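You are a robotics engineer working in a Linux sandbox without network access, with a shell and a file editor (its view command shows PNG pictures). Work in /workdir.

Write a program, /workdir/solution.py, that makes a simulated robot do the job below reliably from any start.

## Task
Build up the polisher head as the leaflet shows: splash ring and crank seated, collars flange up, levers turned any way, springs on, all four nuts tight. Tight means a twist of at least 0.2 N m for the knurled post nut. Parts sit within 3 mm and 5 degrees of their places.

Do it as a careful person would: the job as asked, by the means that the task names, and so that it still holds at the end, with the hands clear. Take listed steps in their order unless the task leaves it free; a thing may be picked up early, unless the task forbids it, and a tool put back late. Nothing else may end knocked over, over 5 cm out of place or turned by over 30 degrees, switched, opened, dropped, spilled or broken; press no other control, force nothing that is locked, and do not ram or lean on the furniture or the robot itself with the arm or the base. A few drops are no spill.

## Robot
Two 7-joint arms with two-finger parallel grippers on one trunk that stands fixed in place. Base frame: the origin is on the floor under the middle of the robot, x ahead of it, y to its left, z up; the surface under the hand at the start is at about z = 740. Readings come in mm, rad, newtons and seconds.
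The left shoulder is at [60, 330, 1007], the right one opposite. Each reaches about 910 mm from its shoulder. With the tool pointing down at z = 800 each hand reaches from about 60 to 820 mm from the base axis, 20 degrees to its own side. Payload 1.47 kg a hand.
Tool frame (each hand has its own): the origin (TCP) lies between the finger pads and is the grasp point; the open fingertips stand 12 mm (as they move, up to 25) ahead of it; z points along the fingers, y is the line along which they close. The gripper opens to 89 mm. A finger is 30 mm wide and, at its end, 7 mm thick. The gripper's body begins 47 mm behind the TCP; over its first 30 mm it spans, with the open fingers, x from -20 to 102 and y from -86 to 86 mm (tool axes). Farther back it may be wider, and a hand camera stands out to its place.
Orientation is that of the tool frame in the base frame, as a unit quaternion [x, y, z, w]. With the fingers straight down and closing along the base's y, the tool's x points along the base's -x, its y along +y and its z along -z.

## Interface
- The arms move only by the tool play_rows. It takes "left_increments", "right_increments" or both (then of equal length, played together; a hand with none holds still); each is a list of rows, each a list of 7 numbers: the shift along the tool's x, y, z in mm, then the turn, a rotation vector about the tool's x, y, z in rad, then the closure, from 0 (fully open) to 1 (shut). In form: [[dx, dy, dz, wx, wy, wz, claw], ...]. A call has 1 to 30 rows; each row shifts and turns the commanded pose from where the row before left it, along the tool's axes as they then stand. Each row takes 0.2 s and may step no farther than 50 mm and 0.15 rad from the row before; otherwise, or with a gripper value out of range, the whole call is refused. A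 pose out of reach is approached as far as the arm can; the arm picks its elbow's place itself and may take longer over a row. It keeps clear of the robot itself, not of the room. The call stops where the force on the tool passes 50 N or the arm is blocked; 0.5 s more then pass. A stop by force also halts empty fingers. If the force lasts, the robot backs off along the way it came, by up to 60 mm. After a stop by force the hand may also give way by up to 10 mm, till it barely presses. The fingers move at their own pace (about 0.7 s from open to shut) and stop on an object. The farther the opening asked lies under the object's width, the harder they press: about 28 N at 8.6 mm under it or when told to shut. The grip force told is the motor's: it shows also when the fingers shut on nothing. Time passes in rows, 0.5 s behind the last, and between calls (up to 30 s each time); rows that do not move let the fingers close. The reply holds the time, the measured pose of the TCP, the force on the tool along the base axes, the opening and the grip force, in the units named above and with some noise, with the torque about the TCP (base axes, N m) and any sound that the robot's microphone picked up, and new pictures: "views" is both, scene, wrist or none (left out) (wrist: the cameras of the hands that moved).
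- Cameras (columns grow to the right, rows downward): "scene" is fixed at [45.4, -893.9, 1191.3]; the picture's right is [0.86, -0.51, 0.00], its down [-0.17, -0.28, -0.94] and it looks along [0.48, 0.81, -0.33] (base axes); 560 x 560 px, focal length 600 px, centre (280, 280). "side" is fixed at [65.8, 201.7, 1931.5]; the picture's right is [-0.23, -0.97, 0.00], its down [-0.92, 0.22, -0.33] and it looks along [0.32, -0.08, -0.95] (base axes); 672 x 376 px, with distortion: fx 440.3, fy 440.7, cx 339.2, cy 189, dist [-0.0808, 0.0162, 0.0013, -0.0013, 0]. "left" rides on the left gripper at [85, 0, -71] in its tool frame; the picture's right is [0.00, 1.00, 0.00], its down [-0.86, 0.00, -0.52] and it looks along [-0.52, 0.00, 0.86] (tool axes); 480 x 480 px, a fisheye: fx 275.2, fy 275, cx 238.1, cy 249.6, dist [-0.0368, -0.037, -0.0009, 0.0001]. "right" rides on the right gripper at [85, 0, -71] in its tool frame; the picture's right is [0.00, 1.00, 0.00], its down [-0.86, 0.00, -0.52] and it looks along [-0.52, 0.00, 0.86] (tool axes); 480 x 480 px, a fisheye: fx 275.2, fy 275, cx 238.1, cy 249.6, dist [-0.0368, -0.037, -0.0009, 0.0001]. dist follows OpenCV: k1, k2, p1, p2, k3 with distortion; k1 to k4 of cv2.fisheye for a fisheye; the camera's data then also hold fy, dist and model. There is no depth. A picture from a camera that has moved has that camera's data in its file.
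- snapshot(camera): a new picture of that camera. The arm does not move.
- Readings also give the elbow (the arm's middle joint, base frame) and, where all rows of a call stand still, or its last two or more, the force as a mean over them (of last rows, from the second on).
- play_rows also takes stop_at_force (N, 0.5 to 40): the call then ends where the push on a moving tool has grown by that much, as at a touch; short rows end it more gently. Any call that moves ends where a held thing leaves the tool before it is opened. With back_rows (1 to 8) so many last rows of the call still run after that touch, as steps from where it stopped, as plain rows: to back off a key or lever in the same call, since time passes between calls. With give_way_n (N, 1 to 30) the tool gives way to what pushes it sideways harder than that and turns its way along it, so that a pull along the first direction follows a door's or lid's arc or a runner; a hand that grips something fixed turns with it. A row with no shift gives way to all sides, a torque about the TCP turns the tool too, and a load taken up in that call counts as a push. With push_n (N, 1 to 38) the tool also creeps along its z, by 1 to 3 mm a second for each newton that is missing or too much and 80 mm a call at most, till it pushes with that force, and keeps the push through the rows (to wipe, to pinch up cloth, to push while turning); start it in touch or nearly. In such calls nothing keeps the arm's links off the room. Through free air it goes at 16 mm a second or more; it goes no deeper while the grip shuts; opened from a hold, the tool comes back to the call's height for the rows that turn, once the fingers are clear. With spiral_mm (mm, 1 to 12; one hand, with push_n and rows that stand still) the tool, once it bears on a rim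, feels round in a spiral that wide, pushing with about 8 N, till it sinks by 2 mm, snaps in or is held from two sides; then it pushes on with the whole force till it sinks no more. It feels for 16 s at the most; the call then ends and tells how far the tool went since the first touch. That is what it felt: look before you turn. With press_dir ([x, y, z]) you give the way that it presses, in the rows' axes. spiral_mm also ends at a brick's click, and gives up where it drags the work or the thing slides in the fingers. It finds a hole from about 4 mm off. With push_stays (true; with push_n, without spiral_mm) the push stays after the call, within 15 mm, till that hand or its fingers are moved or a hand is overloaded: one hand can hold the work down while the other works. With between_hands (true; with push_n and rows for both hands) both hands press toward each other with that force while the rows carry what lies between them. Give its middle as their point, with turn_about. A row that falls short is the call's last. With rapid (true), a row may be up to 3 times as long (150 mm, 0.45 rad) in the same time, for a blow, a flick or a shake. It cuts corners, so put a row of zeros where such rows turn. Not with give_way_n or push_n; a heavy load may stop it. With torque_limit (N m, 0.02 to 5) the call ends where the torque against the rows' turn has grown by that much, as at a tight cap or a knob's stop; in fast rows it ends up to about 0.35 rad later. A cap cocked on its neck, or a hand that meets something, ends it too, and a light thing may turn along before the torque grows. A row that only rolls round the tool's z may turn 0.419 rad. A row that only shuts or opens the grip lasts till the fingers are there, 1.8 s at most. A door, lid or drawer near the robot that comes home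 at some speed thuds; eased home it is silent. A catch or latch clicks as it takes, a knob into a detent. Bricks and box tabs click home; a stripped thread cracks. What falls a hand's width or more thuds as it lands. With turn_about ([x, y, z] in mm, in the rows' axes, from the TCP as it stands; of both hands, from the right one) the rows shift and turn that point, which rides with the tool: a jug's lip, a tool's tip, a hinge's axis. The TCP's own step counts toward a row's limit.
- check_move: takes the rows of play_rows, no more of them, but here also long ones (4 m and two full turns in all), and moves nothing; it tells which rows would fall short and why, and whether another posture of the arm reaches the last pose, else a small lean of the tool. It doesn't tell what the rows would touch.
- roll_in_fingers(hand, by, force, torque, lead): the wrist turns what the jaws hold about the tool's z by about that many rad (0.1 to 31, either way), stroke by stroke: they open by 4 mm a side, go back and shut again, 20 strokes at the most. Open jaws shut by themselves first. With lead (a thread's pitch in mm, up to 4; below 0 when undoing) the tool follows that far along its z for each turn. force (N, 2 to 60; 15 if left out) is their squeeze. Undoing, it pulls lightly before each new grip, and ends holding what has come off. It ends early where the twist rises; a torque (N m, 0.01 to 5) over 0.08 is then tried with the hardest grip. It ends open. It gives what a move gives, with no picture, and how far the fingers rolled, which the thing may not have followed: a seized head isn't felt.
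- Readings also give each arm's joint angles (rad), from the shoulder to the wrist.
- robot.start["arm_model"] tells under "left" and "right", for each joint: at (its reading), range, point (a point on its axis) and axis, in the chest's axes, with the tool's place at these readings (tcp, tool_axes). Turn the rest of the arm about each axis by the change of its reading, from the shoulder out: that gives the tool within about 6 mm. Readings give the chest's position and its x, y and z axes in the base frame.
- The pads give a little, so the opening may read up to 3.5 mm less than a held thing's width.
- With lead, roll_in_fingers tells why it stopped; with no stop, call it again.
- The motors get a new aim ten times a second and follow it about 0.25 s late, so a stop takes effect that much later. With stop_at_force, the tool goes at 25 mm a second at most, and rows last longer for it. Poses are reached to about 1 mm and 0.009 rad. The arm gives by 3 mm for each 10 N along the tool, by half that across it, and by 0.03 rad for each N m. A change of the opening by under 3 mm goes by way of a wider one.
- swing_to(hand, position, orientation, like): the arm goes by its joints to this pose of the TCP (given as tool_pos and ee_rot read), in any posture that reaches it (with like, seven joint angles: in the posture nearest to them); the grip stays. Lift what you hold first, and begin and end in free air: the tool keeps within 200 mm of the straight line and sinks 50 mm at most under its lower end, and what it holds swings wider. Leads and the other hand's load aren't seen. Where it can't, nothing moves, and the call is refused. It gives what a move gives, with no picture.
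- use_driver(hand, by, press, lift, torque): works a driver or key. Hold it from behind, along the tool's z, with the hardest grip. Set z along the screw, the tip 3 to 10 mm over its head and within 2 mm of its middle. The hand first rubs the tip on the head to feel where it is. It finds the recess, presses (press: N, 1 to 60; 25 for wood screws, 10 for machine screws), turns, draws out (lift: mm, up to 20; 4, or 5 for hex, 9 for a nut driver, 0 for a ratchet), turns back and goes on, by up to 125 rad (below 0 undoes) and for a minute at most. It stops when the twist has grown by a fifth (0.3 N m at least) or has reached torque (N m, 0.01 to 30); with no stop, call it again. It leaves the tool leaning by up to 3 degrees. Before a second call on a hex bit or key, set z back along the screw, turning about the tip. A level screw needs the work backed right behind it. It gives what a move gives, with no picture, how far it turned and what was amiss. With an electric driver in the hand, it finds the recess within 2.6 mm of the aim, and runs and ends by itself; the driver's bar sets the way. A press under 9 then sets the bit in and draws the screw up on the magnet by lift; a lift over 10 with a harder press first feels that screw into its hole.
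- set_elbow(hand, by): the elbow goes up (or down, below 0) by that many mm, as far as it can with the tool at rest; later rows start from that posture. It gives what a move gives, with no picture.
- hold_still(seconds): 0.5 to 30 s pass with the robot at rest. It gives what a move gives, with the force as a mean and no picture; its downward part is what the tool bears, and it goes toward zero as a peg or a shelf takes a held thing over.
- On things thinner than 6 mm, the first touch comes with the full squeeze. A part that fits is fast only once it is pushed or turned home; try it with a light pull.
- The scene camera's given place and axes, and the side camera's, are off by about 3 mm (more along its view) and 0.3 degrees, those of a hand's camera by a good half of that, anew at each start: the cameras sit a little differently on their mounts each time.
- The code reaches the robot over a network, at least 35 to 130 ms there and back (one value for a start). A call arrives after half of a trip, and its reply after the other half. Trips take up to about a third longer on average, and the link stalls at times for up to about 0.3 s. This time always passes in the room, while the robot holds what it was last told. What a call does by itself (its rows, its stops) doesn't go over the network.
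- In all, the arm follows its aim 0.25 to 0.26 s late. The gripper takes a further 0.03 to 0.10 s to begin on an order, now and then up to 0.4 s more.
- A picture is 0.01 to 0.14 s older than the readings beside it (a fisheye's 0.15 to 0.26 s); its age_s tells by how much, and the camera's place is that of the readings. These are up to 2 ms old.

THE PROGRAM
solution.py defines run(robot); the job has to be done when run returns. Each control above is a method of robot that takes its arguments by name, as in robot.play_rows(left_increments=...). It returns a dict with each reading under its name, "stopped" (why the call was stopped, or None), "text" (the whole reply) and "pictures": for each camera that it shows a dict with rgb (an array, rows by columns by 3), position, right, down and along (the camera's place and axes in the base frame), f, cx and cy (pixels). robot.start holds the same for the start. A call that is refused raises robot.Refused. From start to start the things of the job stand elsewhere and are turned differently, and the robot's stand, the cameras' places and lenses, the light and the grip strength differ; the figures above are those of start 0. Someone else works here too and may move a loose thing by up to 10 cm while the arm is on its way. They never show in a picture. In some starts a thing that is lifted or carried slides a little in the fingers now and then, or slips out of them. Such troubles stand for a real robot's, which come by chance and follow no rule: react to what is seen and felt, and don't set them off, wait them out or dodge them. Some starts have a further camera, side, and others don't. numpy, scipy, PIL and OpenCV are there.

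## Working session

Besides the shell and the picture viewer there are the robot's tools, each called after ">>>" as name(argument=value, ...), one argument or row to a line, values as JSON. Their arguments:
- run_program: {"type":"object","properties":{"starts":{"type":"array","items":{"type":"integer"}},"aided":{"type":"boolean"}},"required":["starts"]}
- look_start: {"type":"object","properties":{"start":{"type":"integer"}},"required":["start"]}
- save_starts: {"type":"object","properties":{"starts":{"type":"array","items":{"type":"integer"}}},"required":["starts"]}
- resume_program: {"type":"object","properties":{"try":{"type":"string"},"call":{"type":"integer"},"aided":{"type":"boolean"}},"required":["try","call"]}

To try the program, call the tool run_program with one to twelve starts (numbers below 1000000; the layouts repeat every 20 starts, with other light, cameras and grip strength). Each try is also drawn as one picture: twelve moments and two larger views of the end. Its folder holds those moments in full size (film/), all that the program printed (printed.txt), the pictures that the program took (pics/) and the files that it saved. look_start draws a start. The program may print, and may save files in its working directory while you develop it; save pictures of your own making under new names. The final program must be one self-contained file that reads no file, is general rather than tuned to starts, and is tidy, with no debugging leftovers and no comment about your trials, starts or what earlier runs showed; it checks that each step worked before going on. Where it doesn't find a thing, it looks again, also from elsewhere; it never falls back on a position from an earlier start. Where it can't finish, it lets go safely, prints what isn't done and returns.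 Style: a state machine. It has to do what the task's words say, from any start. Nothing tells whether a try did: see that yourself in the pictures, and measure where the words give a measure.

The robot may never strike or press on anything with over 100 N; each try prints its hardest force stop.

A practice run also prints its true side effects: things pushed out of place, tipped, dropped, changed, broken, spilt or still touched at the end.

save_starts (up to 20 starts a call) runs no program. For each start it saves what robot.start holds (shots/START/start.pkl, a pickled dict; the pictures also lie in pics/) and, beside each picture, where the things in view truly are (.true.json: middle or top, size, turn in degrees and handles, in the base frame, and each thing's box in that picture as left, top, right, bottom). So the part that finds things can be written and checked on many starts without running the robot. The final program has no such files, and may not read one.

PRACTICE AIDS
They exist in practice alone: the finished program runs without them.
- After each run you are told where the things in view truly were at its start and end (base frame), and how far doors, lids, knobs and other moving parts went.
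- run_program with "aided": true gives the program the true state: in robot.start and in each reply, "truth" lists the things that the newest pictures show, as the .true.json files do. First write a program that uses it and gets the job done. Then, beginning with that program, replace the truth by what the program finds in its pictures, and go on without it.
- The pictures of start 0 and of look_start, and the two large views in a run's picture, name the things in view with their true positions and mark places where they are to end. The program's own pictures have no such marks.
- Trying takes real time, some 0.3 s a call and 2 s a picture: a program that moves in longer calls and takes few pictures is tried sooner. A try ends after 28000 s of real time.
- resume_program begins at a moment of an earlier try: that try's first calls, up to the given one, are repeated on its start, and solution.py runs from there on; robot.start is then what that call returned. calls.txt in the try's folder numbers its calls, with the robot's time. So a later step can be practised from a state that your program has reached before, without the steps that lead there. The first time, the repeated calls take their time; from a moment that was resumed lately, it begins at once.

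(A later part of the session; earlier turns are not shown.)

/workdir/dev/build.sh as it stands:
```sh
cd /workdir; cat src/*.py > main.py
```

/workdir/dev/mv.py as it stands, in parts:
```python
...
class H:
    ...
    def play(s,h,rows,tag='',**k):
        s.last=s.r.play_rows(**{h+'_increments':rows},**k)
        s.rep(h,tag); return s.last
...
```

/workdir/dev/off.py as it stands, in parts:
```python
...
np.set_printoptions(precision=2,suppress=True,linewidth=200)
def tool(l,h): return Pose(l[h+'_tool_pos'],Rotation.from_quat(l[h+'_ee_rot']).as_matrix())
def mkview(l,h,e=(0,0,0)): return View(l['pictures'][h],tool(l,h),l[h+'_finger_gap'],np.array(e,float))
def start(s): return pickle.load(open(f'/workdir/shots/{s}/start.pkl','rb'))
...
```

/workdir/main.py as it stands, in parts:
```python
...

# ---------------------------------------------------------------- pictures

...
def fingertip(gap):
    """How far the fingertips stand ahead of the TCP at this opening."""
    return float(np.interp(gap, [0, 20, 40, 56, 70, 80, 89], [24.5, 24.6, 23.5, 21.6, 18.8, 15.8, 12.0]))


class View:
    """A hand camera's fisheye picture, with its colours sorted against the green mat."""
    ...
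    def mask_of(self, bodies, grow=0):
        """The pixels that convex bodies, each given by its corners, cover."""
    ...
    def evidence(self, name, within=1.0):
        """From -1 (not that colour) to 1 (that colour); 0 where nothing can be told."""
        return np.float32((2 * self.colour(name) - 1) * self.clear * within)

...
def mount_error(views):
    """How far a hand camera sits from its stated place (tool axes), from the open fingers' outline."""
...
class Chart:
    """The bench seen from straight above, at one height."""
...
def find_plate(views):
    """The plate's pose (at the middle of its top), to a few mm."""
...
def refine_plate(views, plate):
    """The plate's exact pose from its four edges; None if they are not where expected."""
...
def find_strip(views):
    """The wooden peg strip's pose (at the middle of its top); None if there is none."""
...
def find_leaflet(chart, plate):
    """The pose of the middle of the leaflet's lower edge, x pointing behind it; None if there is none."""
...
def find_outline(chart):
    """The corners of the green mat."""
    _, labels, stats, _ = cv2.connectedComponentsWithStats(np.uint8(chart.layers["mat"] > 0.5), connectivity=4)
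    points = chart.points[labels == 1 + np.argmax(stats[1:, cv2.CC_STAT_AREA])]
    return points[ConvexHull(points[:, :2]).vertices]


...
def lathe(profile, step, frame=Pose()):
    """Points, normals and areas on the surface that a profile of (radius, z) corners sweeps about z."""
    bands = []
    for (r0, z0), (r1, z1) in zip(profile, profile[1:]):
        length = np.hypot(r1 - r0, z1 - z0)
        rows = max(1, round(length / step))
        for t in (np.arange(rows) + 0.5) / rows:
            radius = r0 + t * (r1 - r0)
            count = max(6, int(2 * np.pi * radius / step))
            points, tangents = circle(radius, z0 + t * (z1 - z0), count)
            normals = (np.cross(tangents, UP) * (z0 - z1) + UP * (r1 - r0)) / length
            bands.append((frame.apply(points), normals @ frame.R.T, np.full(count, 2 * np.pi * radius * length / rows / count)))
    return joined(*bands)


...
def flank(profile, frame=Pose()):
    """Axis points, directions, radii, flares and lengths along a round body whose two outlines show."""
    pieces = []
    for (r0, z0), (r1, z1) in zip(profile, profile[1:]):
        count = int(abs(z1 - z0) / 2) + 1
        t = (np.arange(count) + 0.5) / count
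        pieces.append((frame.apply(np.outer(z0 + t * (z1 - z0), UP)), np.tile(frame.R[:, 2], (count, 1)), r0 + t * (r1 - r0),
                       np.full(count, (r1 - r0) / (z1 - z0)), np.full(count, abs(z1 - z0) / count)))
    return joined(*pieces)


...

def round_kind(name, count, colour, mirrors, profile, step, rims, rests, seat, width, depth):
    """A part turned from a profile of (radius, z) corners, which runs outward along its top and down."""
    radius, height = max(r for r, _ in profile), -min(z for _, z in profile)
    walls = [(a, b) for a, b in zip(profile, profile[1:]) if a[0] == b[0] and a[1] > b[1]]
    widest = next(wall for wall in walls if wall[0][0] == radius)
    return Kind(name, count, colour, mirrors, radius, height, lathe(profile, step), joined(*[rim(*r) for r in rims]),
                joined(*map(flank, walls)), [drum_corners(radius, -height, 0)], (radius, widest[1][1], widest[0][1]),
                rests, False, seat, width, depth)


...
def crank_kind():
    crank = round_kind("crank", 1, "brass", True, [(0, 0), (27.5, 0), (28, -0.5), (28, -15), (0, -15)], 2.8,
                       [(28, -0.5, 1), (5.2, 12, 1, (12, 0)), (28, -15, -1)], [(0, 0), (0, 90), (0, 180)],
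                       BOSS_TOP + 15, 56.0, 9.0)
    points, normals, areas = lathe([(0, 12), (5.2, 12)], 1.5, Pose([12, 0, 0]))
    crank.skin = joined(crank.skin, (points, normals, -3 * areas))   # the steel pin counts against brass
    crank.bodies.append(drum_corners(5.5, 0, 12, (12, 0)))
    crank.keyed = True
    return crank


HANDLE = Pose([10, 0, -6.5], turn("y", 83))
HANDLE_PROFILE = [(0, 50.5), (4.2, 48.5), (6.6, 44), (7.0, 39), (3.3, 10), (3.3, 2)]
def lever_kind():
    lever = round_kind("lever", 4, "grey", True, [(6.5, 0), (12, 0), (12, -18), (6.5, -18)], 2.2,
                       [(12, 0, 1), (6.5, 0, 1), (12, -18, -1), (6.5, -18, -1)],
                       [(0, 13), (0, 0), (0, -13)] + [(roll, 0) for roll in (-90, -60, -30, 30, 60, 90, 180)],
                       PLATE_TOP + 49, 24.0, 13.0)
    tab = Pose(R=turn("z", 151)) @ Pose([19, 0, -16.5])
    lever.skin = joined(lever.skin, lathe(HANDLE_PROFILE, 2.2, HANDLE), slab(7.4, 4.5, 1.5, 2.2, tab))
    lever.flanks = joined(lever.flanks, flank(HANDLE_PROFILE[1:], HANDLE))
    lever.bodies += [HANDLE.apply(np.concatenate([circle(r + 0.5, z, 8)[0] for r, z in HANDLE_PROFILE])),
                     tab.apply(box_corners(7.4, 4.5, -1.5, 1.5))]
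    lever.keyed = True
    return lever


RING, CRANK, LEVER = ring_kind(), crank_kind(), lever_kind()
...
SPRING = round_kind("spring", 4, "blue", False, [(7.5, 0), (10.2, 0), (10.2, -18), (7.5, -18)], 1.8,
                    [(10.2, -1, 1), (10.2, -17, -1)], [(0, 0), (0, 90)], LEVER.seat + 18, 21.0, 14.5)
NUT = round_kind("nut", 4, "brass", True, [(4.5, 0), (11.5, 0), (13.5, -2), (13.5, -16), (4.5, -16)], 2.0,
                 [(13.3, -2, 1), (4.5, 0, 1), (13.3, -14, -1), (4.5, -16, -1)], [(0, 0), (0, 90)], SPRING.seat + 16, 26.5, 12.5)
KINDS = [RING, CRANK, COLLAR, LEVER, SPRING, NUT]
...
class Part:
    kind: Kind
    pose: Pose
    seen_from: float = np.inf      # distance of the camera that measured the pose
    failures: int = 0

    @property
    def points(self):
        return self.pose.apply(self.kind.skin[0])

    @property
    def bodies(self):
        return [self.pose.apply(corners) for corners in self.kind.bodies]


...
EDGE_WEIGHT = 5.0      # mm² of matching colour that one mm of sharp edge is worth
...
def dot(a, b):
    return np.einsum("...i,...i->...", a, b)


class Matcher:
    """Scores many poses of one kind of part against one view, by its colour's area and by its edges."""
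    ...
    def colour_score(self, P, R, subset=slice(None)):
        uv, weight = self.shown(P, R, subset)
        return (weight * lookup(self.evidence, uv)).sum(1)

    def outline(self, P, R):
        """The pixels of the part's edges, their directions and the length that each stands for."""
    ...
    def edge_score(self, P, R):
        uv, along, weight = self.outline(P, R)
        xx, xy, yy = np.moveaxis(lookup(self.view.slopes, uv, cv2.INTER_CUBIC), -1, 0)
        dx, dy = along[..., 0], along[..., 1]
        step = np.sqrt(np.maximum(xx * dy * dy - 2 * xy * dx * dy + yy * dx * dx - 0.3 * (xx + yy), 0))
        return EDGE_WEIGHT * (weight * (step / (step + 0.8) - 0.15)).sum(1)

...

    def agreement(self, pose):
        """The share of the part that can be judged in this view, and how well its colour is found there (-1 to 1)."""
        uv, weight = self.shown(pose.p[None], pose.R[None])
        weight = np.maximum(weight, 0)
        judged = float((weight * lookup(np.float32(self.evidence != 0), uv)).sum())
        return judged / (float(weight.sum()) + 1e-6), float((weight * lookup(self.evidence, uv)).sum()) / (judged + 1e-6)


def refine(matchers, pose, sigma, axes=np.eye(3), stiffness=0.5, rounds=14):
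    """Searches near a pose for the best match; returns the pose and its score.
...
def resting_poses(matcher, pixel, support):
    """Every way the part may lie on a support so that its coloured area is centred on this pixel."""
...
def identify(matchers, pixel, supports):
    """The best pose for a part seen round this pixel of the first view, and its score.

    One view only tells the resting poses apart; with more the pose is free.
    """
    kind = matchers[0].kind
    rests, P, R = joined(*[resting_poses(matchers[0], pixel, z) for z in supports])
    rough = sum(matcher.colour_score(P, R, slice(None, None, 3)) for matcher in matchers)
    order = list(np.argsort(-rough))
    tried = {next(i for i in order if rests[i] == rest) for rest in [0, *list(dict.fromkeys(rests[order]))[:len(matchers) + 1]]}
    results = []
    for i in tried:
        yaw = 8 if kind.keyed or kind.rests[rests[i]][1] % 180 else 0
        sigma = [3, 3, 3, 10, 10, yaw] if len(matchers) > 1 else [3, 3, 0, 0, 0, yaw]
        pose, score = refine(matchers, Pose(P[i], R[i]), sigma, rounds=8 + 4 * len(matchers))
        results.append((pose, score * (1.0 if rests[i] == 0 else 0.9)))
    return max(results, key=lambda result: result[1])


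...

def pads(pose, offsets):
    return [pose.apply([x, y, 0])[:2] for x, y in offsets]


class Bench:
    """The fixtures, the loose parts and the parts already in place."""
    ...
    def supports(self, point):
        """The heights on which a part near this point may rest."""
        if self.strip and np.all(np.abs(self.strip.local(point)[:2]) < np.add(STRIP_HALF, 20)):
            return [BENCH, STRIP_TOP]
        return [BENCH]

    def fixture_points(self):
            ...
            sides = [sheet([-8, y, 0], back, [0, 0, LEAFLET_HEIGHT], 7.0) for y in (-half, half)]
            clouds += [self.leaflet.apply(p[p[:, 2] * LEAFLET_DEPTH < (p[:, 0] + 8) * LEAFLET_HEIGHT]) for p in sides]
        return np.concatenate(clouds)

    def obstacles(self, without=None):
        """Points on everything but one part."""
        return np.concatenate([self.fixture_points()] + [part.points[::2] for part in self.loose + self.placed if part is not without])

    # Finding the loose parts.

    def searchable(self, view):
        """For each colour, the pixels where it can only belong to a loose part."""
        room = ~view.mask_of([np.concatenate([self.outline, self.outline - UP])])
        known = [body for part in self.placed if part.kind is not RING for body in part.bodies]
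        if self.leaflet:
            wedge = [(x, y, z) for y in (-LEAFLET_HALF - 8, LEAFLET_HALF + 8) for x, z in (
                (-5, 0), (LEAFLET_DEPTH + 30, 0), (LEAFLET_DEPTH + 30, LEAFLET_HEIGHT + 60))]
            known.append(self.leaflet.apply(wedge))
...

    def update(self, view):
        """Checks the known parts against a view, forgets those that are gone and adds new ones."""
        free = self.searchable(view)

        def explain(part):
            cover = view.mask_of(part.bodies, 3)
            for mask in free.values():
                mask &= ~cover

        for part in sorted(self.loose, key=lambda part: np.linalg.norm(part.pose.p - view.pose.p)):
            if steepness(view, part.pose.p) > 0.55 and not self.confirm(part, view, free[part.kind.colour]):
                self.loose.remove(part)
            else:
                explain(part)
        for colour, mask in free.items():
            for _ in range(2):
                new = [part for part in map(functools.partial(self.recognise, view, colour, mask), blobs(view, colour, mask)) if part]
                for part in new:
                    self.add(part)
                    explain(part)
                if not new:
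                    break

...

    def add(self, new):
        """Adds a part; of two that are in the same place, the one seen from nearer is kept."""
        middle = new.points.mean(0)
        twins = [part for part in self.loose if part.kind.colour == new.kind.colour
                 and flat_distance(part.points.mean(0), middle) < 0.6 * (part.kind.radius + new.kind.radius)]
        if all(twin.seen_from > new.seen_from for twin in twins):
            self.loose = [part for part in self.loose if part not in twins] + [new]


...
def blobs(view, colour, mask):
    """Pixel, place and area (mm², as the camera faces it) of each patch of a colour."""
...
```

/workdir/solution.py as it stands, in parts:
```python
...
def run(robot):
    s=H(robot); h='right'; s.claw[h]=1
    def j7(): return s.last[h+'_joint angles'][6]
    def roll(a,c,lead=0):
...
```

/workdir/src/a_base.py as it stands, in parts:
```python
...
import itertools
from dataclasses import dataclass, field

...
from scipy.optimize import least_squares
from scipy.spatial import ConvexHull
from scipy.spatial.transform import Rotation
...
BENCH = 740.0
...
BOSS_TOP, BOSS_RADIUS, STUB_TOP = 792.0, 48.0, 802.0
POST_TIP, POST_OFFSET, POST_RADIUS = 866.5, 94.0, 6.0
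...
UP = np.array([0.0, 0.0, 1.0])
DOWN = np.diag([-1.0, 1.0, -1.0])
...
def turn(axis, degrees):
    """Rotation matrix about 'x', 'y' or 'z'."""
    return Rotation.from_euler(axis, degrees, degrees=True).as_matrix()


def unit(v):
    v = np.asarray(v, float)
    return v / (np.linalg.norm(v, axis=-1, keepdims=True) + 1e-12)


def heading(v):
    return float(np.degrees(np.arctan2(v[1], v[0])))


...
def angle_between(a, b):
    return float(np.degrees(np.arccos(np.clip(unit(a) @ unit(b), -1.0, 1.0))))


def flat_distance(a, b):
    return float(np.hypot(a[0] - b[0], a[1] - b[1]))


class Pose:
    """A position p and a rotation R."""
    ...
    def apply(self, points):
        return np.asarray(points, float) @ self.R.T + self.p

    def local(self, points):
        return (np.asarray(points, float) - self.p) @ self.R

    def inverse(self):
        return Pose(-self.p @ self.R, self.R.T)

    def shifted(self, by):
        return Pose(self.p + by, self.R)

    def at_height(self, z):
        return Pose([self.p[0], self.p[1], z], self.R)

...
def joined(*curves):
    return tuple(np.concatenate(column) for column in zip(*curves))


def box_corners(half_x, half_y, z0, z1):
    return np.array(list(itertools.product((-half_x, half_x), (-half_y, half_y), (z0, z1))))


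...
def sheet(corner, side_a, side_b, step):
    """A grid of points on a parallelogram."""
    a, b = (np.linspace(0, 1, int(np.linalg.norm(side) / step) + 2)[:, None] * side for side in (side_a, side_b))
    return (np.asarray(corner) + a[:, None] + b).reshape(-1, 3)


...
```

View /workdir/view/a.png

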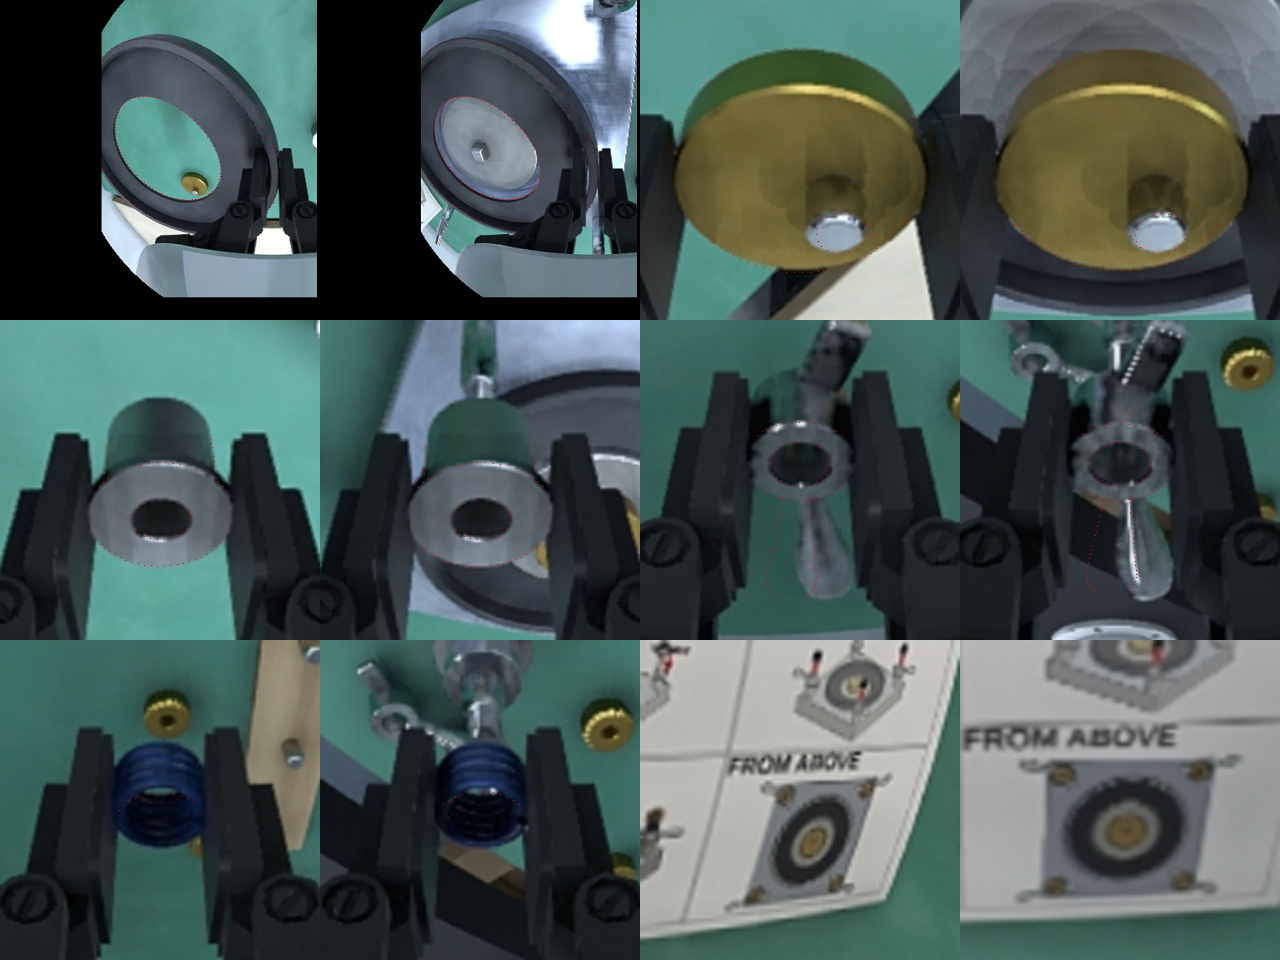

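```bash
cd /workdir; df -h . | tail -1; ls runs/010_start10/pics | head -8; cat runs/010_start10/calls.txt | head -4
python - <<'E'
s=open('src/d_parts.py').read()
s=s.replace('round_kind("crank", 1, "brass", True','round_kind("crank", 1, "brass", False').replace('round_kind("nut", 4, "brass", True','round_kind("nut", 4, "brass", False')
s=s.replace('''def round_kind(name, count, colour, mirrors, profile,''','''def round_kind(name, count, colour, mirrors, profile,''')
s=s.replace("flank(HANDLE_PROFILE[1:], HANDLE)","flank(HANDLE_PROFILE, HANDLE)")
s=s.replace('''        count = int(abs(z1 - z0) / 2) + 1
''','''        length = np.hypot(r1 - r0, z1 - z0)
        count = int(length / 2) + 1
''').replace("np.full(count, abs(z1 - z0) / count)))","np.full(count, length / count)))")
s=s.replace('''    def agreement(self, pose):''','''    def sharpness(self, pose):
        """How clearly the part's edges show at this pose (0 to about 0.6)."""
        P, R = pose.p[None], pose.R[None]
        return float(self.edge_score(P, R)[0] / EDGE_WEIGHT / (self.outline(P, R)[2].sum() + 1))

    def agreement(self, pose):''')
s=s.replace('''    kind = matchers[0].kind
    rests, P, R = joined(*[resting_poses(matchers[0], pixel, z) for z in supports])
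    rough = sum(matcher.colour_score(P, R, slice(None, None, 3)) for matcher in matchers)
    order = list(np.argsort(-rough))
    tried = {next(i for i in order if rests[i] == rest) for rest in [0, *list(dict.fromkeys(rests[order]))[:len(matchers) + 1]]}
    results = []
    for i in tried:
        yaw = 8 if kind.keyed or kind.rests[rests[i]][1] % 180 else 0
        sigma = [3, 3, 3, 10, 10, yaw] if len(matchers) > 1 else [3, 3, 0, 0, 0, yaw]
''','''    kind = matchers[0].kind
    rests, P, R = joined(*[resting_poses(matchers[0], pixel, z) for z in supports])
    rough = sum(matcher.colour_score(P, R, slice(None, None, 3)) for matcher in matchers)
    order = list(np.argsort(-rough))
    tried = {next(i for i in order if rests[i] == rest) for rest in [0, *list(dict.fromkeys(rests[order]))[:len(matchers) + 1]]}
    results = []
    for i in tried:
        yaw = 8 if kind.keyed or kind.rests[rests[i]][1] % 180 else 0
        sigma = [3, 3, 3, 10, 10, yaw] if len(matchers) > 1 else [3, 3, 0, 0, 0, yaw]
''')
s=s.replace('''    seen_from: float = np.inf      # distance of the camera that measured the pose
    failures: int = 0
''','''    seen_from: float = np.inf      # distance of the camera that measured the pose
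    inspected: bool = False        # its tilt and height are known from two close views
    failures: int = 0
''')
open('src/d_parts.py','w').write(s)

s=open('src/e_bench.py').read()
s=s.replace('''    def update(self, view):
        """Checks the known parts against a view, forgets those that are gone and adds new ones."""
        free = self.searchable(view)

        def explain(part):
            cover = view.mask_of(part.bodies, 3)
            for mask in free.values():
                mask &= ~cover

''','''    def update(self, view, held=None):
        """Checks the known parts against a view, forgets those that are gone and adds new ones."""
        free = self.searchable(view)

        def explain(part, margin=3):
            cover = view.mask_of(part.bodies, margin)
            for mask in free.values():
                mask &= ~cover

        if held:
            explain(held, 12)
''')
s=s.replace('''    def add(self, new):''','''    def inspect(self, part, views):
        """Finds a part's full pose from two views; False if they do not both show it."""
        matchers, middle = [], part.points.mean(0)
        for view in views:
            others = view.mask_of([body for other in self.loose if other is not part for body in other.bodies], 1)
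            mask = self.searchable(view)[part.kind.colour] & ~others
            matchers.append(Matcher(part.kind, view, view.evidence(part.kind.colour, mask), middle))
        near = [blob for blob in blobs(view, part.kind.colour, mask) if flat_distance(blob[1], middle) < 35]
        if not near:
            return False
        pixel = np.average([blob[0] for blob in near], 0, [blob[2] for blob in near])
        pose, _ = identify(matchers[::-1], pixel, self.supports(middle))
        if min(matcher.agreement(pose)[1] for matcher in matchers) < 0.4:
            return False
        part.pose, part.seen_from, part.inspected = self.settled(part.kind, pose), matchers[0].range, True
        return True

    def settled(self, kind, pose):
        """The pose with what is known of how parts rest: on a support, and square if nearly so."""
        for roll, pitch in kind.rests[:1] if kind is LEVER else kind.rests:
            rest = turn("y", pitch) @ turn("x", roll)
            if angle_between(pose.R[2], rest[2]) < (5 if kind is LEVER else 20):
                pose = Pose(pose.p, tipped(pose.R @ rest[2], UP) @ pose.R)
        lowest = pose.apply(kind.skin[0])[:, 2].min()
        support = min(self.supports(pose.p), key=lambda z: abs(z - lowest))
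        return pose.shifted((support - lowest) * UP) if abs(support - lowest) < 4 else pose

    def add(self, new):''')
s=s.replace('''    # Finding the loose parts.
''','''    def free_spots(self, part):
        """Points on the mat with room for this part, and how much room each has to spare."""
        spots = sheet([*self.outline.min(0)[:2], BENCH], *np.diag(np.ptp(self.outline, axis=0))[:2], 15.0)
        sides = ConvexHull(self.outline[:, :2]).equations
        inside = -(spots[:, :2] @ sides[:, :2].T + sides[:, 2]).max(1)
        room = np.minimum(cKDTree(self.obstacles(part)[:, :2]).query(spots[:, :2])[0], inside)
        spare = room - np.linalg.norm(part.kind.skin[0][:, :2] - middle_of(part.kind)[:2], axis=1).max()
        return spots[spare > 15], spare[spare > 15]

    # Finding the loose parts.
''')
s=s.replace('''def pads(pose, offsets):''','''def middle_of(kind):
    return (kind.skin[0].min(0) + kind.skin[0].max(0)) / 2


def pads(pose, offsets):''')
open('src/e_bench.py','w').write(s)

s=open('src/a_base.py').read()
s=s.replace("import ConvexHull","import ConvexHull, cKDTree").replace("from dataclasses import dataclass, field","from dataclasses import dataclass")
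s=s.replace('''def flat_distance(a, b):''','''def tipped(a, b):
    """The least rotation that takes direction a to direction b."""
    return Rotation.from_rotvec(unit(np.cross(a, b)) * angle_between(a, b), degrees=True).as_matrix()


def flat_distance(a, b):''')
s=s.replace('''    def at_height(self, z):''','''    def backed(self, distance):
        """A tool pose drawn back along its fingers."""
        return self.shifted(-distance * self.R[:, 2])

    def at_height(self, z):''')
open('src/a_base.py','w').write(s)
E
cat > src/f_arm.py <<'E'
# ---------------------------------------------------------------- the arms

class Trouble(Exception):
    """A step did not work."""


def facing_down(position, yaw):
    return Pose(position, turn("z", yaw) @ DOWN)


def lean_and_yaw(R):
    """Splits a tool's rotation into a lean from straight down (rotation vector) and a yaw."""
    lean = tipped(-UP, R[:, 2])
    return Rotation.from_matrix(lean).as_rotvec(), heading((lean.T @ R @ DOWN)[:, 0])


class Arm:
    """One arm with its gripper and camera.

    The wrist's swing is the tool's yaw counted from where the camera faces the arm's own shoulder;
    the last joint covers it from about 0 to 360 degrees and cannot go round.
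    """

    OPEN, REACH, WRIST_LIMIT = 89.0, 628.0, 2.6

    def __init__(self, robot, name):
        self.robot, self.name, self.side = robot, name, 1 if name == "left" else -1
        start = robot.start
        self.shoulder = np.add(start["chest position"], start["arm_model"][name]["point"][0] @ np.array(start["chest axes"]))
        self.claw, self.mount_error = 0.0, np.zeros(3)
        self.read(start)

    def read(self, reply):
        self.reply = reply
        self.pose = Pose(reply[self.name + "_tool_pos"], Rotation.from_quat(reply[self.name + "_ee_rot"]).as_matrix())
        self.gap = reply[self.name + "_finger_gap"]
        self.wrist = reply[self.name + "_joint angles"][6]

    def view(self, reply=None):
        """The picture of a reply, by default the last."""
        reply = reply or self.reply
        tool = Pose(reply[self.name + "_tool_pos"], Rotation.from_quat(reply[self.name + "_ee_rot"]).as_matrix())
        return View(reply["pictures"][self.name], tool, reply[self.name + "_finger_gap"], self.mount_error)

    # Where the arm can go.

    def swing(self, pose):
        swing = self.side * (lean_and_yaw(pose.R)[1] - heading(pose.p - self.shoulder)) % 360
        if pose is self.pose:
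            swing += 360 * round((np.degrees(self.wrist) + 180 - swing) / 360)
        return swing

    def swung(self, position, swing):
        """The pose straight down over a point with this swing."""
        return facing_down(position, heading(np.subtract(position, self.shoulder)) + self.side * swing)

    def stretch(self, pose):
        """How far the arm has to reach for a pose, as a share of what it can."""
        flange, along = pose.backed(247).p - self.shoulder, pose.R[:, 2]
        return np.linalg.norm(flange - 76 * unit(flange - (flange @ along) * along)) / self.REACH

    def reaches(self, pose):
        return self.stretch(pose) < 1 and 20 < self.swing(pose) < 340

    def path(self, start, goal, step=40.0, angle=0.14):
        """Poses from start to goal, no more than a step (mm) and an angle (rad) apart."""
        (lean0, _), (lean1, _) = lean_and_yaw(start.R), lean_and_yaw(goal.R)
        swing0, swing1 = self.swing(start), self.swing(goal)

        def at(t):
            level = self.swung(start.p + t * (goal.p - start.p), swing0 + t * (swing1 - swing0))
            return Pose(level.p, Rotation.from_rotvec(lean0 + t * (lean1 - lean0)).as_matrix() @ level.R)

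        probes = Rotation.from_matrix([at(t).R for t in np.linspace(0, 1, 13)])
        turning = 12 * (probes[:-1].inv() * probes[1:]).magnitude().max()
        count = int(max(np.linalg.norm(goal.p - start.p) / step, turning / angle)) + 1
        return [at(t) for t in np.linspace(0, 1, count + 1)[1:]]

    def rows(self, waypoints, step=40.0, angle=0.14):
        """The rows that lead through the waypoints, with a pause at each."""
        rows, last = [], self.pose
        for waypoint in waypoints:
            for pose in self.path(last, waypoint, step, angle):
                move = last.inverse() @ pose
                rows.append([*move.p.tolist(), *Rotation.from_matrix(move.R).as_rotvec().tolist(), self.claw])
                last = pose
            rows.append(self.still())
            last = waypoint
        return rows

    def can_follow(self, waypoints):
        rows = [row for row in self.rows(waypoints, 400.0, 1.2) if any(row[:6])]
        try:
            return self.name + " hand would fall short" not in self.robot.check_move(**{self.name + "_increments": rows})
        except self.robot.Refused:
            return False

    # Moving.

    def still(self):
        return [0.0] * 6 + [self.claw]

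    def play(self, rows, look=False, **options):
        """Plays any number of rows; returns why they were stopped, or None."""
        calls = [rows[i:i + 30] for i in range(0, len(rows), 30)]
        for call in calls:
            views = "wrist" if look and call is calls[-1] else "none"
            self.read(self.robot.play_rows(**{self.name + "_increments": call}, views=views, **options))
            if self.reply["stopped"]:
                break
        return self.reply["stopped"]

    def move(self, *waypoints, look=False, step=40.0):
        """Goes through free air; with look, returns the view from the last waypoint."""
        stopped = self.play(self.rows(waypoints, step) + [self.still()] * look, look)
        if stopped or np.linalg.norm(self.pose.p - waypoints[-1].p) > 12:
            raise Trouble(f"the {self.name} hand did not get to its aim: {stopped}")
        return self.view() if look else None

    def look(self):
        self.play([self.still()], look=True)
        return self.view()

    def home_in(self, goal, tolerance=0.5):
        """Corrects small errors by shifts alone, since turns bring new ones."""
        for _ in range(4):
            if flat_distance(self.pose.p, goal.p) < tolerance:
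                break
            self.move(Pose(goal.p, self.pose.R))

    def feel(self, goal, force=6.0, step=3.0):
        """Goes slowly to the goal; True if a touch ends the move."""
        return bool(self.play(self.rows([goal], step)[:-1], stop_at_force=force))

    def set_gap(self, gap):
        """Sets the opening that the next rows ask for."""
        self.claw = float(np.clip(1 - gap / self.OPEN, 0, 1))

    def grip(self, gap):
        self.set_gap(gap)
        self.play([self.still()])

    def roll(self, angle, advance=0.0, **options):
        """Rolls about the tool's z (rad) while going this far along it; returns why it was stopped, or None."""
        count = int(abs(angle) / 0.41) + 1
        return self.play([[0.0, 0.0, advance / count, 0.0, 0.0, angle / count, self.claw]] * count, **options)

    def roll_room(self, direction):
        """How far (rad) the wrist can still roll clockwise (1) or counter-clockwise (-1)."""
        return max(self.WRIST_LIMIT + direction * self.side * self.wrist, 0.0)


def gripper_boxes(gap):
    """Lower and upper corners of boxes round the gripper (tool frame); all but the fingers have a margin."""
    half, tip = gap / 2, fingertip(gap)
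    knuckle_y, knuckle_z = np.interp(gap, [8, 40, 89], [56, 70, 86]), np.interp(gap, [8, 40, 89], [-40, -47, -66])
    boxes = [((-30, -60, -90), (30, 60, -42)), ((-46, -60, -160), (46, 60, -90)), ((-52, -52, -300), (52, 52, -160)),
             ((66, -24, -104), (116, 24, -56)), ((20, -21, -140), (100, 21, -84)), ((-66, -26, -126), (-30, 26, -72))]
    for x, y0, y1, z0, z1 in ((15, half, half + 7.5, tip - 42, tip), (11, half, half + 15, tip - 52, tip - 10),
                              (18, half + 3, half + 36, -90, tip - 44), (20, half + 3, knuckle_y + 5, -90, knuckle_z + 12)):
        boxes += [((-x, y0, z0), (x, y1, z1)), ((-x, -y1, z0), (x, -y0, z1))]
    return np.array(boxes, float)


def clearance(tool, boxes, obstacles, floor=BENCH):
    """The least distance from boxes that ride on the tool to the obstacle points and the floor (30 at most)."""
    centres, halves = boxes.mean(1), np.ptp(boxes, axis=1) / 2
    room = min(float((tool.apply(centres)[:, 2] - halves @ np.abs(tool.R[2])).min()) - floor, 30.0)
    points = tool.local(obstacles[obstacles[:, 2] > floor + room - 30])
    points = points[np.all((points > boxes[:, 0].min(0) - 30) & (points < boxes[:, 1].max(0) + 30), 1)]
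    if len(points):
        beyond = np.maximum(np.abs(points[:, None] - centres) - halves, 0)
        room = min(room, float(np.sqrt(dot(beyond, beyond).min())))
    return room


E
cat > src/g_plan.py <<'E'
# ---------------------------------------------------------------- planning a pick and place

LOOSE_TOP = BENCH + 36      # no loose part reaches higher, wherever it is moved
MIN_ROOM = 1.0


@dataclass
class Grip:
    pose: Pose           # of the tool in the part's frame
    width: float
    square: bool         # along the part's axis, so that it can be seated
    cost: float = 0.0


@dataclass
class Plan:
    arm: Arm
    grip: Grip
    opening: float
    goal: Pose           # of the part
    seats: bool          # the goal is the part's place on the head, not a spot on the mat


def grips(part):
    """The ways to take hold of a part."""
    kind = part.kind
    above = fingertip(kind.width) - kind.depth
    if kind is RING:
        return [Grip(Pose(R=turn("z", a)) @ Pose([0, y, above], DOWN), kind.width, True) for a in range(0, 360, 15) for y in (-88, 88)]
    if kind is LEVER:
        return [Grip(facing_down([0, 0, above], a + b), kind.width, True, abs(b) / 10) for a in (0, 180) for b in (0, -20, 20)] + [
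            Grip(HANDLE @ Pose([0, 0, along], turn("y", -90) @ turn("x", roll) @ turn("z", a) @ DOWN) @ Pose([0, 0, -deep]), 13.5, False, 2.0)
            for roll in range(0, 360, 10) for a in (0, 180) for along, deep in ((33, 20), (33, 22))]
    if part.pose.tilt < 30:
        return [Grip(facing_down([0, 0, above], a), kind.width, True) for a in range(0, 360, 15)]
    return lying_grips(part)


def lying_grips(part):
    """Leaning grips across a round part that lies on its side or upside down, with the corners of the pads."""
    kind, found = part.kind, []
    middle = part.pose.apply([0, 0, -kind.height / 2])
    yaws = range(0, 360, 30) if part.pose.tilt > 150 else heading(part.pose.R[:, 2]) + np.array([0, 180])
    for yaw, pitch in itertools.product(yaws, (-50, -40, -30, 30, 40, 50)):
        R = turn("z", yaw) @ DOWN @ turn("y", pitch)
        corner = R @ [15 * -np.sign(R[2, 0]), 0, fingertip(kind.width)]
        tool = Pose([*middle[:2], part.points[:, 2].min() + 2] - corner, R)
        found.append(Grip(part.pose.inverse() @ tool, kind.width, False))
    return found


def hover_over(tool, gap):
    """Where the hand waits and looks before it goes down to this pose."""
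    hover = tool.backed(25)
    lowest = min(hover.apply(box_corners(15, gap / 2 + 8, 0, fingertip(gap)))[:, 2])
    return hover.backed(max(LOOSE_TOP + 6 - lowest, 0) / -tool.R[2, 2])


def entry_height(kind):
    """The height of a part's top face when it hangs just over what it goes onto."""
    return {RING: STUB_TOP, CRANK: STUB_TOP}.get(kind, POST_TIP) + kind.height + 6


def hides(obstacles, eye, part):
    """Whether anything stands between the camera and the part."""
    sight = part.pose.p - eye
    share = (obstacles - eye) @ sight / (sight @ sight)
    off = np.linalg.norm(obstacles - eye - share[:, None] * sight, axis=1)
    return bool(np.any((share > 0) & (share < 0.97) & (off < min(part.kind.radius, 20) * share)))


class Planner:
    """Finds an arm, a grip and a goal for one part."""

    def __init__(self, bench, arms, part):
        self.bench, self.arms, self.part = bench, arms, part
        self.obstacles = bench.obstacles(part)
        self.checks = 0

    def plan(self):
        """Straight to a seat if that can be done, else to a spot on the mat from where it can; None if neither."""
        picks = sorted(self.picks(), key=lambda pick: pick[0])
        for places in (self.seat_places, self.mat_places):
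            self.checks = 0
            for _, arm, grip, opening in picks:
                plan = self.first_workable(arm, grip, opening, places)
                if plan:
                    return plan
        return None

    def picks(self):
        """Cost, arm, grip and opening of each way to pick the part up without touching anything else."""
        near = self.obstacles[np.linalg.norm(self.obstacles - self.part.pose.p, axis=1) < 450]
        for grip in grips(self.part):
            tool = self.part.pose @ grip.pose
            lean = angle_between(tool.R[:, 2], -UP)
            arms = [arm for arm in self.arms if lean < 56 and arm.reaches(tool) and arm.stretch(tool.shifted(110 * UP)) < 1]
            for slack in (13.0, 8.0) if arms else ():
                boxes = gripper_boxes(grip.width + slack)
                hover = hover_over(tool, grip.width + slack)
                room = min(clearance(pose, boxes, near) for pose in (tool, tool.backed(12), hover, hover.shifted(40 * UP)))
                if room >= MIN_ROOM:
                    room = min(clearance(pose, boxes, near, BENCH - 10) for pose in (tool, hover))
                    cost = grip.cost + max(7 - room, 0) + (13 - slack) / 2 + 4 * hides(near, hover.apply([85, 0, -70]), self.part)
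                    for arm in arms:
                        yield cost + self.turning(arm, arm.pose, tool) + self.tipping(grip), arm, grip, grip.width + slack
                    break

    def tipping(self, grip):
        """Leaning grips cost more, the farther the hand has to lean to stand the part up."""
        return 0.0 if grip.square else angle_between(grip.pose.R[:, 2], -UP) / 3

    @staticmethod
    def turning(arm, start, goal):
        return abs(arm.swing(goal) - arm.swing(start)) / 90 + max(abs(arm.swing(goal) - 180) - 130, 0) / 20

    def first_workable(self, arm, grip, opening, places):
        tool = self.part.pose @ grip.pose
        seats = places == self.seat_places
        boxes = gripper_boxes(opening)
        for goal in places(arm, grip):
            there = goal @ grip.pose
            over = there.shifted((entry_height(self.part.kind) - goal.p[2] if seats else 60) * UP)
            if self.checks >= 10:
                break
            if arm.reaches(there) and arm.reaches(over) and all(
                    clearance(pose, boxes, self.obstacles) >= MIN_ROOM for pose in (there, over, there.shifted(15 * UP))):
                self.checks += 1
                if arm.can_follow([hover_over(tool, opening), tool, tool.shifted(120 * UP), over.shifted(20 * UP), there]):
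                    return Plan(arm, grip, opening, goal, seats)
                break
        return None

    def seat_places(self, arm, grip):
        """The empty seats within reach, those that the other arm cannot serve first, each at the best turns."""
        kind, start = self.part.kind, self.part.pose @ grip.pose
        seats = [seat for seat in self.bench.seats(kind) if grip.square and serves(arm, seat)]
        for seat in sorted(seats, key=lambda seat: (sum(serves(a, seat) for a in self.arms), -seat.p[0])):
            goals = [seat @ Pose(R=turn("z", yaw)) for yaw in ([0] if kind is CRANK else range(0, 360, 15))]
            yield from sorted(goals, key=lambda goal: self.turning(arm, start, goal @ grip.pose)
                              + (abs(np.sin(np.radians(2 * heading(seat.local((goal @ grip.pose).p))))) * 4 if kind is RING else 0))

    def mat_places(self, arm, grip):
        """Free spots from where an arm can go on to a seat, with the part as near to upright as the grip allows."""
        part, kind = self.part, self.part.kind
        stance = next((R for R in self.stances(grip) if clearance(
            self.standing(R, [0, 0, BENCH]) @ grip.pose, gripper_boxes(grip.width + 13), np.zeros((0, 3))) >= MIN_ROOM), None)
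        if stance is None:
            return
        helpers = [a for a in self.arms if any(serves(a, seat) for seat in self.bench.seats(kind))]
        spots, spare = self.bench.free_spots(part)
        costs = np.linalg.norm(spots - part.pose.p, axis=1) / 10 - np.minimum(spare, 55) + 60 * (spots[:, 0] > self.bench.plate.p[0] + 100)
        usable = (spot for spot in spots[np.argsort(costs)] if serves(arm, Pose(spot), 0.97) and any(
            serves(a, Pose(spot), 0.94) for a in helpers) and flat_distance(spot, arm.shoulder) > 230)
        start = part.pose @ grip.pose
        for spot in itertools.islice(usable, 0, 40, 5):
            goals = [self.standing(turn("z", yaw) @ stance, spot) for yaw in range(0, 360, 20)]
            yield from sorted(goals, key=lambda goal: self.turning(arm, start, goal @ grip.pose))

    def stances(self, grip):
        """Rotations in which the part may be let go, from upright to as leaning as still falls upright."""
        kind = self.part.kind
        rest = turn("y", kind.rests[0][1])
        if grip.square:
            return [rest]
        fingers = rest @ grip.pose.R[:, 2]
        axis = unit(np.cross(fingers, -UP))
        leans = (0, 10, 20, 30) + ((90,) if self.part.pose.tilt > 135 else ())
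        return [Rotation.from_rotvec(axis * lean, degrees=True).as_matrix() @ rest for lean in leans
                if angle_between(fingers, -UP) - lean < 56]

    def standing(self, R, spot):
        """The part's pose with this rotation and its middle over the spot."""
        kind = self.part.kind
        return Pose([*(spot - R @ middle_of(kind))[:2], spot[2] - (kind.skin[0] @ R[2]).min()], R)


def serves(arm, place, limit=1.0):
    """Whether the arm can work straight down at a place, and over it."""
    return arm.stretch(facing_down([*place.p[:2], POST_TIP + 70], 0)) < limit


E
cat > src/h_job.py <<'E'
# ---------------------------------------------------------------- the job

SURVEY_HEIGHT = 1025.0
SURVEY = {"left": [(380, 500), (400, 180), (600, 400)], "right": [(380, -430), (400, -130), (600, -250)]}
PARKING = {"left": (330, 560, SURVEY_HEIGHT), "right": (330, -520, SURVEY_HEIGHT)}
PITCH, TIGHT = 1.25, 0.35        # the posts' thread (mm) and the twist that the nuts are given (N m)
MAX_TROUBLES, MAX_SEARCHES, MAX_FAILURES, MAX_STEPS = 25, 4, 4, 600


class Job:
    """The state machine: each state is a method that returns the next one, or None at the end."""

    def __init__(self, robot):
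        self.robot = robot
        self.arms = [Arm(robot, "right"), Arm(robot, "left")]
        self.arm = None          # the arm at work; the other one is parked
        self.bench = None
        self.part = self.plan = None
        self.held = None         # the pose of the part in the tool's frame while it is in the fingers
        self.loose_nuts = []     # on their posts, but not tight
        self.searches = self.troubles = self.seatings = 0

    def run(self):
        state = self.survey
        for _ in range(MAX_STEPS):
            try:
                state = state()
            except (Trouble, self.robot.Refused) as trouble:
                print(f"{state.__name__}: {trouble}")
                self.troubles += 1
                state = self.recover if self.troubles < MAX_TROUBLES else None
            if state is None:
                break
        self.finish()

    # Getting about.

    def use(self, arm):
        if self.arm not in (None, arm):
            self.park()
        self.arm = arm

    def park(self):
        arm = self.arm
        self.travel(arm.swung(PARKING[arm.name], np.clip(arm.swing(arm.pose), 30, 330)))

    def travel(self, goal, look=False):
        """Takes the working hand up, over everything and down to the goal."""
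        arm = self.arm
        if self.bench is None:
            return arm.move(goal, look=look)
        obstacles = self.bench.obstacles(self.part)
        boxes = np.concatenate([gripper_boxes(arm.gap), gripper_boxes(arm.OPEN * (1 - arm.claw) if self.held is None else arm.gap)])
        if self.held:
            points = self.held.apply(self.part.kind.skin[0])
            boxes = np.concatenate([boxes, [[points.min(0), points.max(0)]]])
        for height, detour in itertools.product((0, 850, 890, 915, 940, 980, 1030, 1080), (False, True)):
            up, over = (pose.at_height(max(height, pose.p[2])) for pose in (arm.pose, goal))
            route = [up if height > arm.pose.p[2] else arm.pose, over]
            if detour:
                halfway = (up.p + over.p) / 2
                route.insert(1, arm.swung([min(halfway[0], self.bench.plate.p[0]), *halfway[1:]], (arm.swing(up) + arm.swing(over)) / 2))
            poses = [route[0]] + [pose for a, b in zip(route, route[1:]) for pose in arm.path(a, b, 15.0, 0.15)]
            margin = np.clip(3 + max(flat_distance(up.p, over.p), abs(arm.swing(up) - arm.swing(over))) / 3, 3, 15)
            if all(clearance(pose, boxes, obstacles, LOOSE_TOP) >= margin for pose in poses):
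                break
        else:
            raise Trouble("there is no free way")
        return arm.move(*[pose for pose in route if pose is not arm.pose], *[goal] * (over.p[2] > goal.p[2]), look=look)

    def look_round(self, arm, spots):
        """The replies, with pictures, from high over these spots."""
        self.use(arm)
        arm.set_gap(arm.OPEN)
        replies = []
        for x, y in spots:
            swing = max(-arm.side * heading([x - arm.shoulder[0], y - arm.shoulder[1]]), 15)
            self.travel(arm.swung([x, y, SURVEY_HEIGHT], swing), look=True)
            replies.append(arm.reply)
        return replies

    # Finding things.

    def survey(self):
        """Calibrates the cameras and finds the fixtures and the parts."""
        self.searches += 1
        if self.searches > MAX_SEARCHES:
            return None
        self.arm = self.arms[1]
        self.park()
        views = []
        for arm in self.arms:
            replies = self.look_round(arm, self.search_spots(arm))
            arm.mount_error = np.zeros(3)
            error, share = mount_error([arm.view(reply) for reply in replies])
            arm.mount_error = error * (share > 0.5)
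            views += [arm.view(reply) for reply in replies]
        plate = find_plate(views)
        plate = plate and refine_plate(views, plate)
        if plate is None:
            print("the plate was not found")
            return self.survey
        chart = Chart(views, BENCH, ("grey", "mat"))
        self.bench = Bench(plate, find_strip(views), find_leaflet(chart, plate), find_outline(chart))
        while views:
            self.bench.update(views.pop())
        self.searches = 0
        return self.measure_plate

    def search_spots(self, arm):
        """Each further search looks from other places."""
        shift = [(0, 0), (-70, -60), (-20, 70), (-100, 30)][(self.searches - 1) % 4]
        return np.add(SURVEY[arm.name], shift)

    def measure_plate(self):
        """Two close views from opposite sides, so that the camera's errors cancel."""
        plate = self.bench.plate
        self.use(min(self.arms, key=lambda arm: flat_distance(arm.shoulder, plate.p)))
        self.arm.set_gap(self.arm.OPEN)
        poses = sorted((facing_down([*plate.p[:2], 950], plate.yaw + yaw) for yaw in (-90, 90)), key=self.arm.swing)
        plate = refine_plate([self.travel(pose, look=True) for pose in poses], plate)
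        if plate is None:
            raise Trouble("the plate is not where it seemed to be")
        self.bench.plate = plate
        return self.choose

    def search(self):
        """Looks for missing parts of the kind that is due."""
        self.searches += 1
        if self.searches > MAX_SEARCHES:
            return None
        for part in self.bench.loose:
            part.seen_from = np.inf
        for arm in sorted(self.arms, key=lambda arm: arm is not self.arm):
            for spot in self.search_spots(arm):
                self.bench.update(arm.view(*self.look_round(arm, [spot])))
                if self.candidates():
                    return self.choose
        return self.search

    def due(self):
        return next((kind for kind in KINDS if self.bench.seats(kind)), None)

    def candidates(self):
        return [part for part in self.bench.loose if part.kind is self.due() and part.failures < MAX_FAILURES]

    def choose(self):
        """Takes the part next that can go to a seat most directly."""
        self.part = None
        if self.due() is None:
            return None
        if not self.candidates():
            return self.search
        seats = self.bench.seats(self.due())

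        def cost(part):
            arms = [arm for arm in self.arms if serves(arm, part.pose)]
            shares = [sum(serves(a, seat) for a in self.arms) for seat in seats if any(serves(arm, seat) for arm in arms)]
            return (part.failures, len(arms) + min(shares) if shares else 9, flat_distance(part.pose.p, self.arm.pose.p))

        self.part = min(self.candidates(), key=cost)
        return self.approach if self.part.inspected or (self.part.kind is not LEVER and self.part.pose.tilt < 1) else self.inspect

    def inspect(self):
        """Two views from side by side tell how a part lies."""
        part = self.part
        middle = part.points.mean(0)
        arm = min(self.arms, key=lambda arm: arm.stretch(facing_down(middle, 0)) - 0.15 * (arm is self.arm and serves(arm, part.pose)))
        self.use(arm)
        arm.set_gap(arm.OPEN)
        obstacles, boxes = self.bench.obstacles(), gripper_boxes(arm.OPEN)

        def stations(height, swing):
            pose = arm.swung([*middle[:2], height], swing)
            return [pose @ Pose([0, y, 0]) for y in (-60, 60)]

        options = [(height, swing) for height in (905, 950, 1000) for swing in sorted(range(30, 331, 30), key=lambda s: abs(s - arm.swing(arm.pose)))]
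        poses = next((poses for poses in itertools.starmap(stations, options) if all(
            arm.reaches(pose) and clearance(pose, boxes, obstacles) > 15 and not hides(
                self.bench.fixture_points(), pose.apply([85, 0, -70]), part) for pose in poses)), None)
        if poses is None:
            poses = stations(1000, 30)
        views = [self.travel(pose, look=True) for pose in sorted(poses, key=lambda pose: flat_distance(pose.p, arm.pose.p))]
        if self.bench.inspect(part, views):
            return self.approach
        part.failures += 1
        self.bench.loose.remove(part)
        self.bench.update(views[-1])
        return self.choose

    # Picking up.

    def approach(self):
        """Plans the move, goes over the part and measures it once more."""
        part = self.part
        self.plan = plan = Planner(self.bench, self.arms, part).plan()
        if plan is None:
            print(f"no way was found to pick up a {part.kind.name}")
            part.failures += 1
            part.inspected = False
            return self.inspect if part.failures < MAX_FAILURES else self.choose
        self.use(plan.arm)
        self.arm.set_gap(plan.opening)
        tool = part.pose @ plan.grip.pose
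        self.bench.update(self.travel(hover_over(tool, plan.opening), look=True))
        if part not in self.bench.loose:
            print(f"a {part.kind.name} is not where it was")
            return self.choose
        now = part.pose @ plan.grip.pose
        if np.linalg.norm(now.p - tool.p) > 8 or clearance(now, gripper_boxes(plan.opening), self.bench.obstacles(part)) < 0.3:
            part.failures += 0.5
            return self.approach
        return self.grasp

    def grasp(self):
        arm, part, plan = self.arm, self.part, self.plan
        tool = part.pose @ plan.grip.pose
        arm.move(tool.backed(np.linalg.norm(arm.pose.p - tool.p)))
        if arm.feel(tool, step=5.0) and np.linalg.norm(arm.pose.p - tool.p) > 2.5:
            raise Trouble(f"the fingers met something on the way to a {part.kind.name}")
        arm.grip(0)
        if not self.holding():
            raise Trouble(f"the fingers closed to {arm.gap} mm, not on a {part.kind.name}")
        self.held = arm.pose.inverse() @ part.pose
        self.held.p[1] = plan.grip.pose.inverse().p[1]
        self.bench.loose.remove(part)
        self.seatings = 0
        arm.move(arm.pose.backed(22), step=8.0)
        return self.carry

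    def holding(self):
        width = self.plan.grip.width
        return (width - 3.5 if self.plan.grip.square else 0.6 * width) < self.arm.gap < width + 3.5

    def carry(self):
        """Takes the part over its goal and measures how it sits in the fingers."""
        arm, plan, kind = self.arm, self.plan, self.part.kind
        lift = entry_height(kind) - plan.goal.p[2] if plan.seats else 45
        view = self.travel((plan.goal @ self.held.inverse()).shifted(lift * UP), look=True)
        if not self.holding():
            raise Trouble(f"the {kind.name} slipped")
        self.measure_hold(view)
        if plan.seats:
            return self.seat
        self.bench.update(view, Part(kind, arm.pose @ self.held))
        return self.set_down

    def measure_hold(self, view):
        kind, pose = self.part.kind, view.tool @ self.held
        matcher = Matcher(kind, view, view.evidence(kind.colour) if kind in (SPRING, NUT) else None, pose.p)
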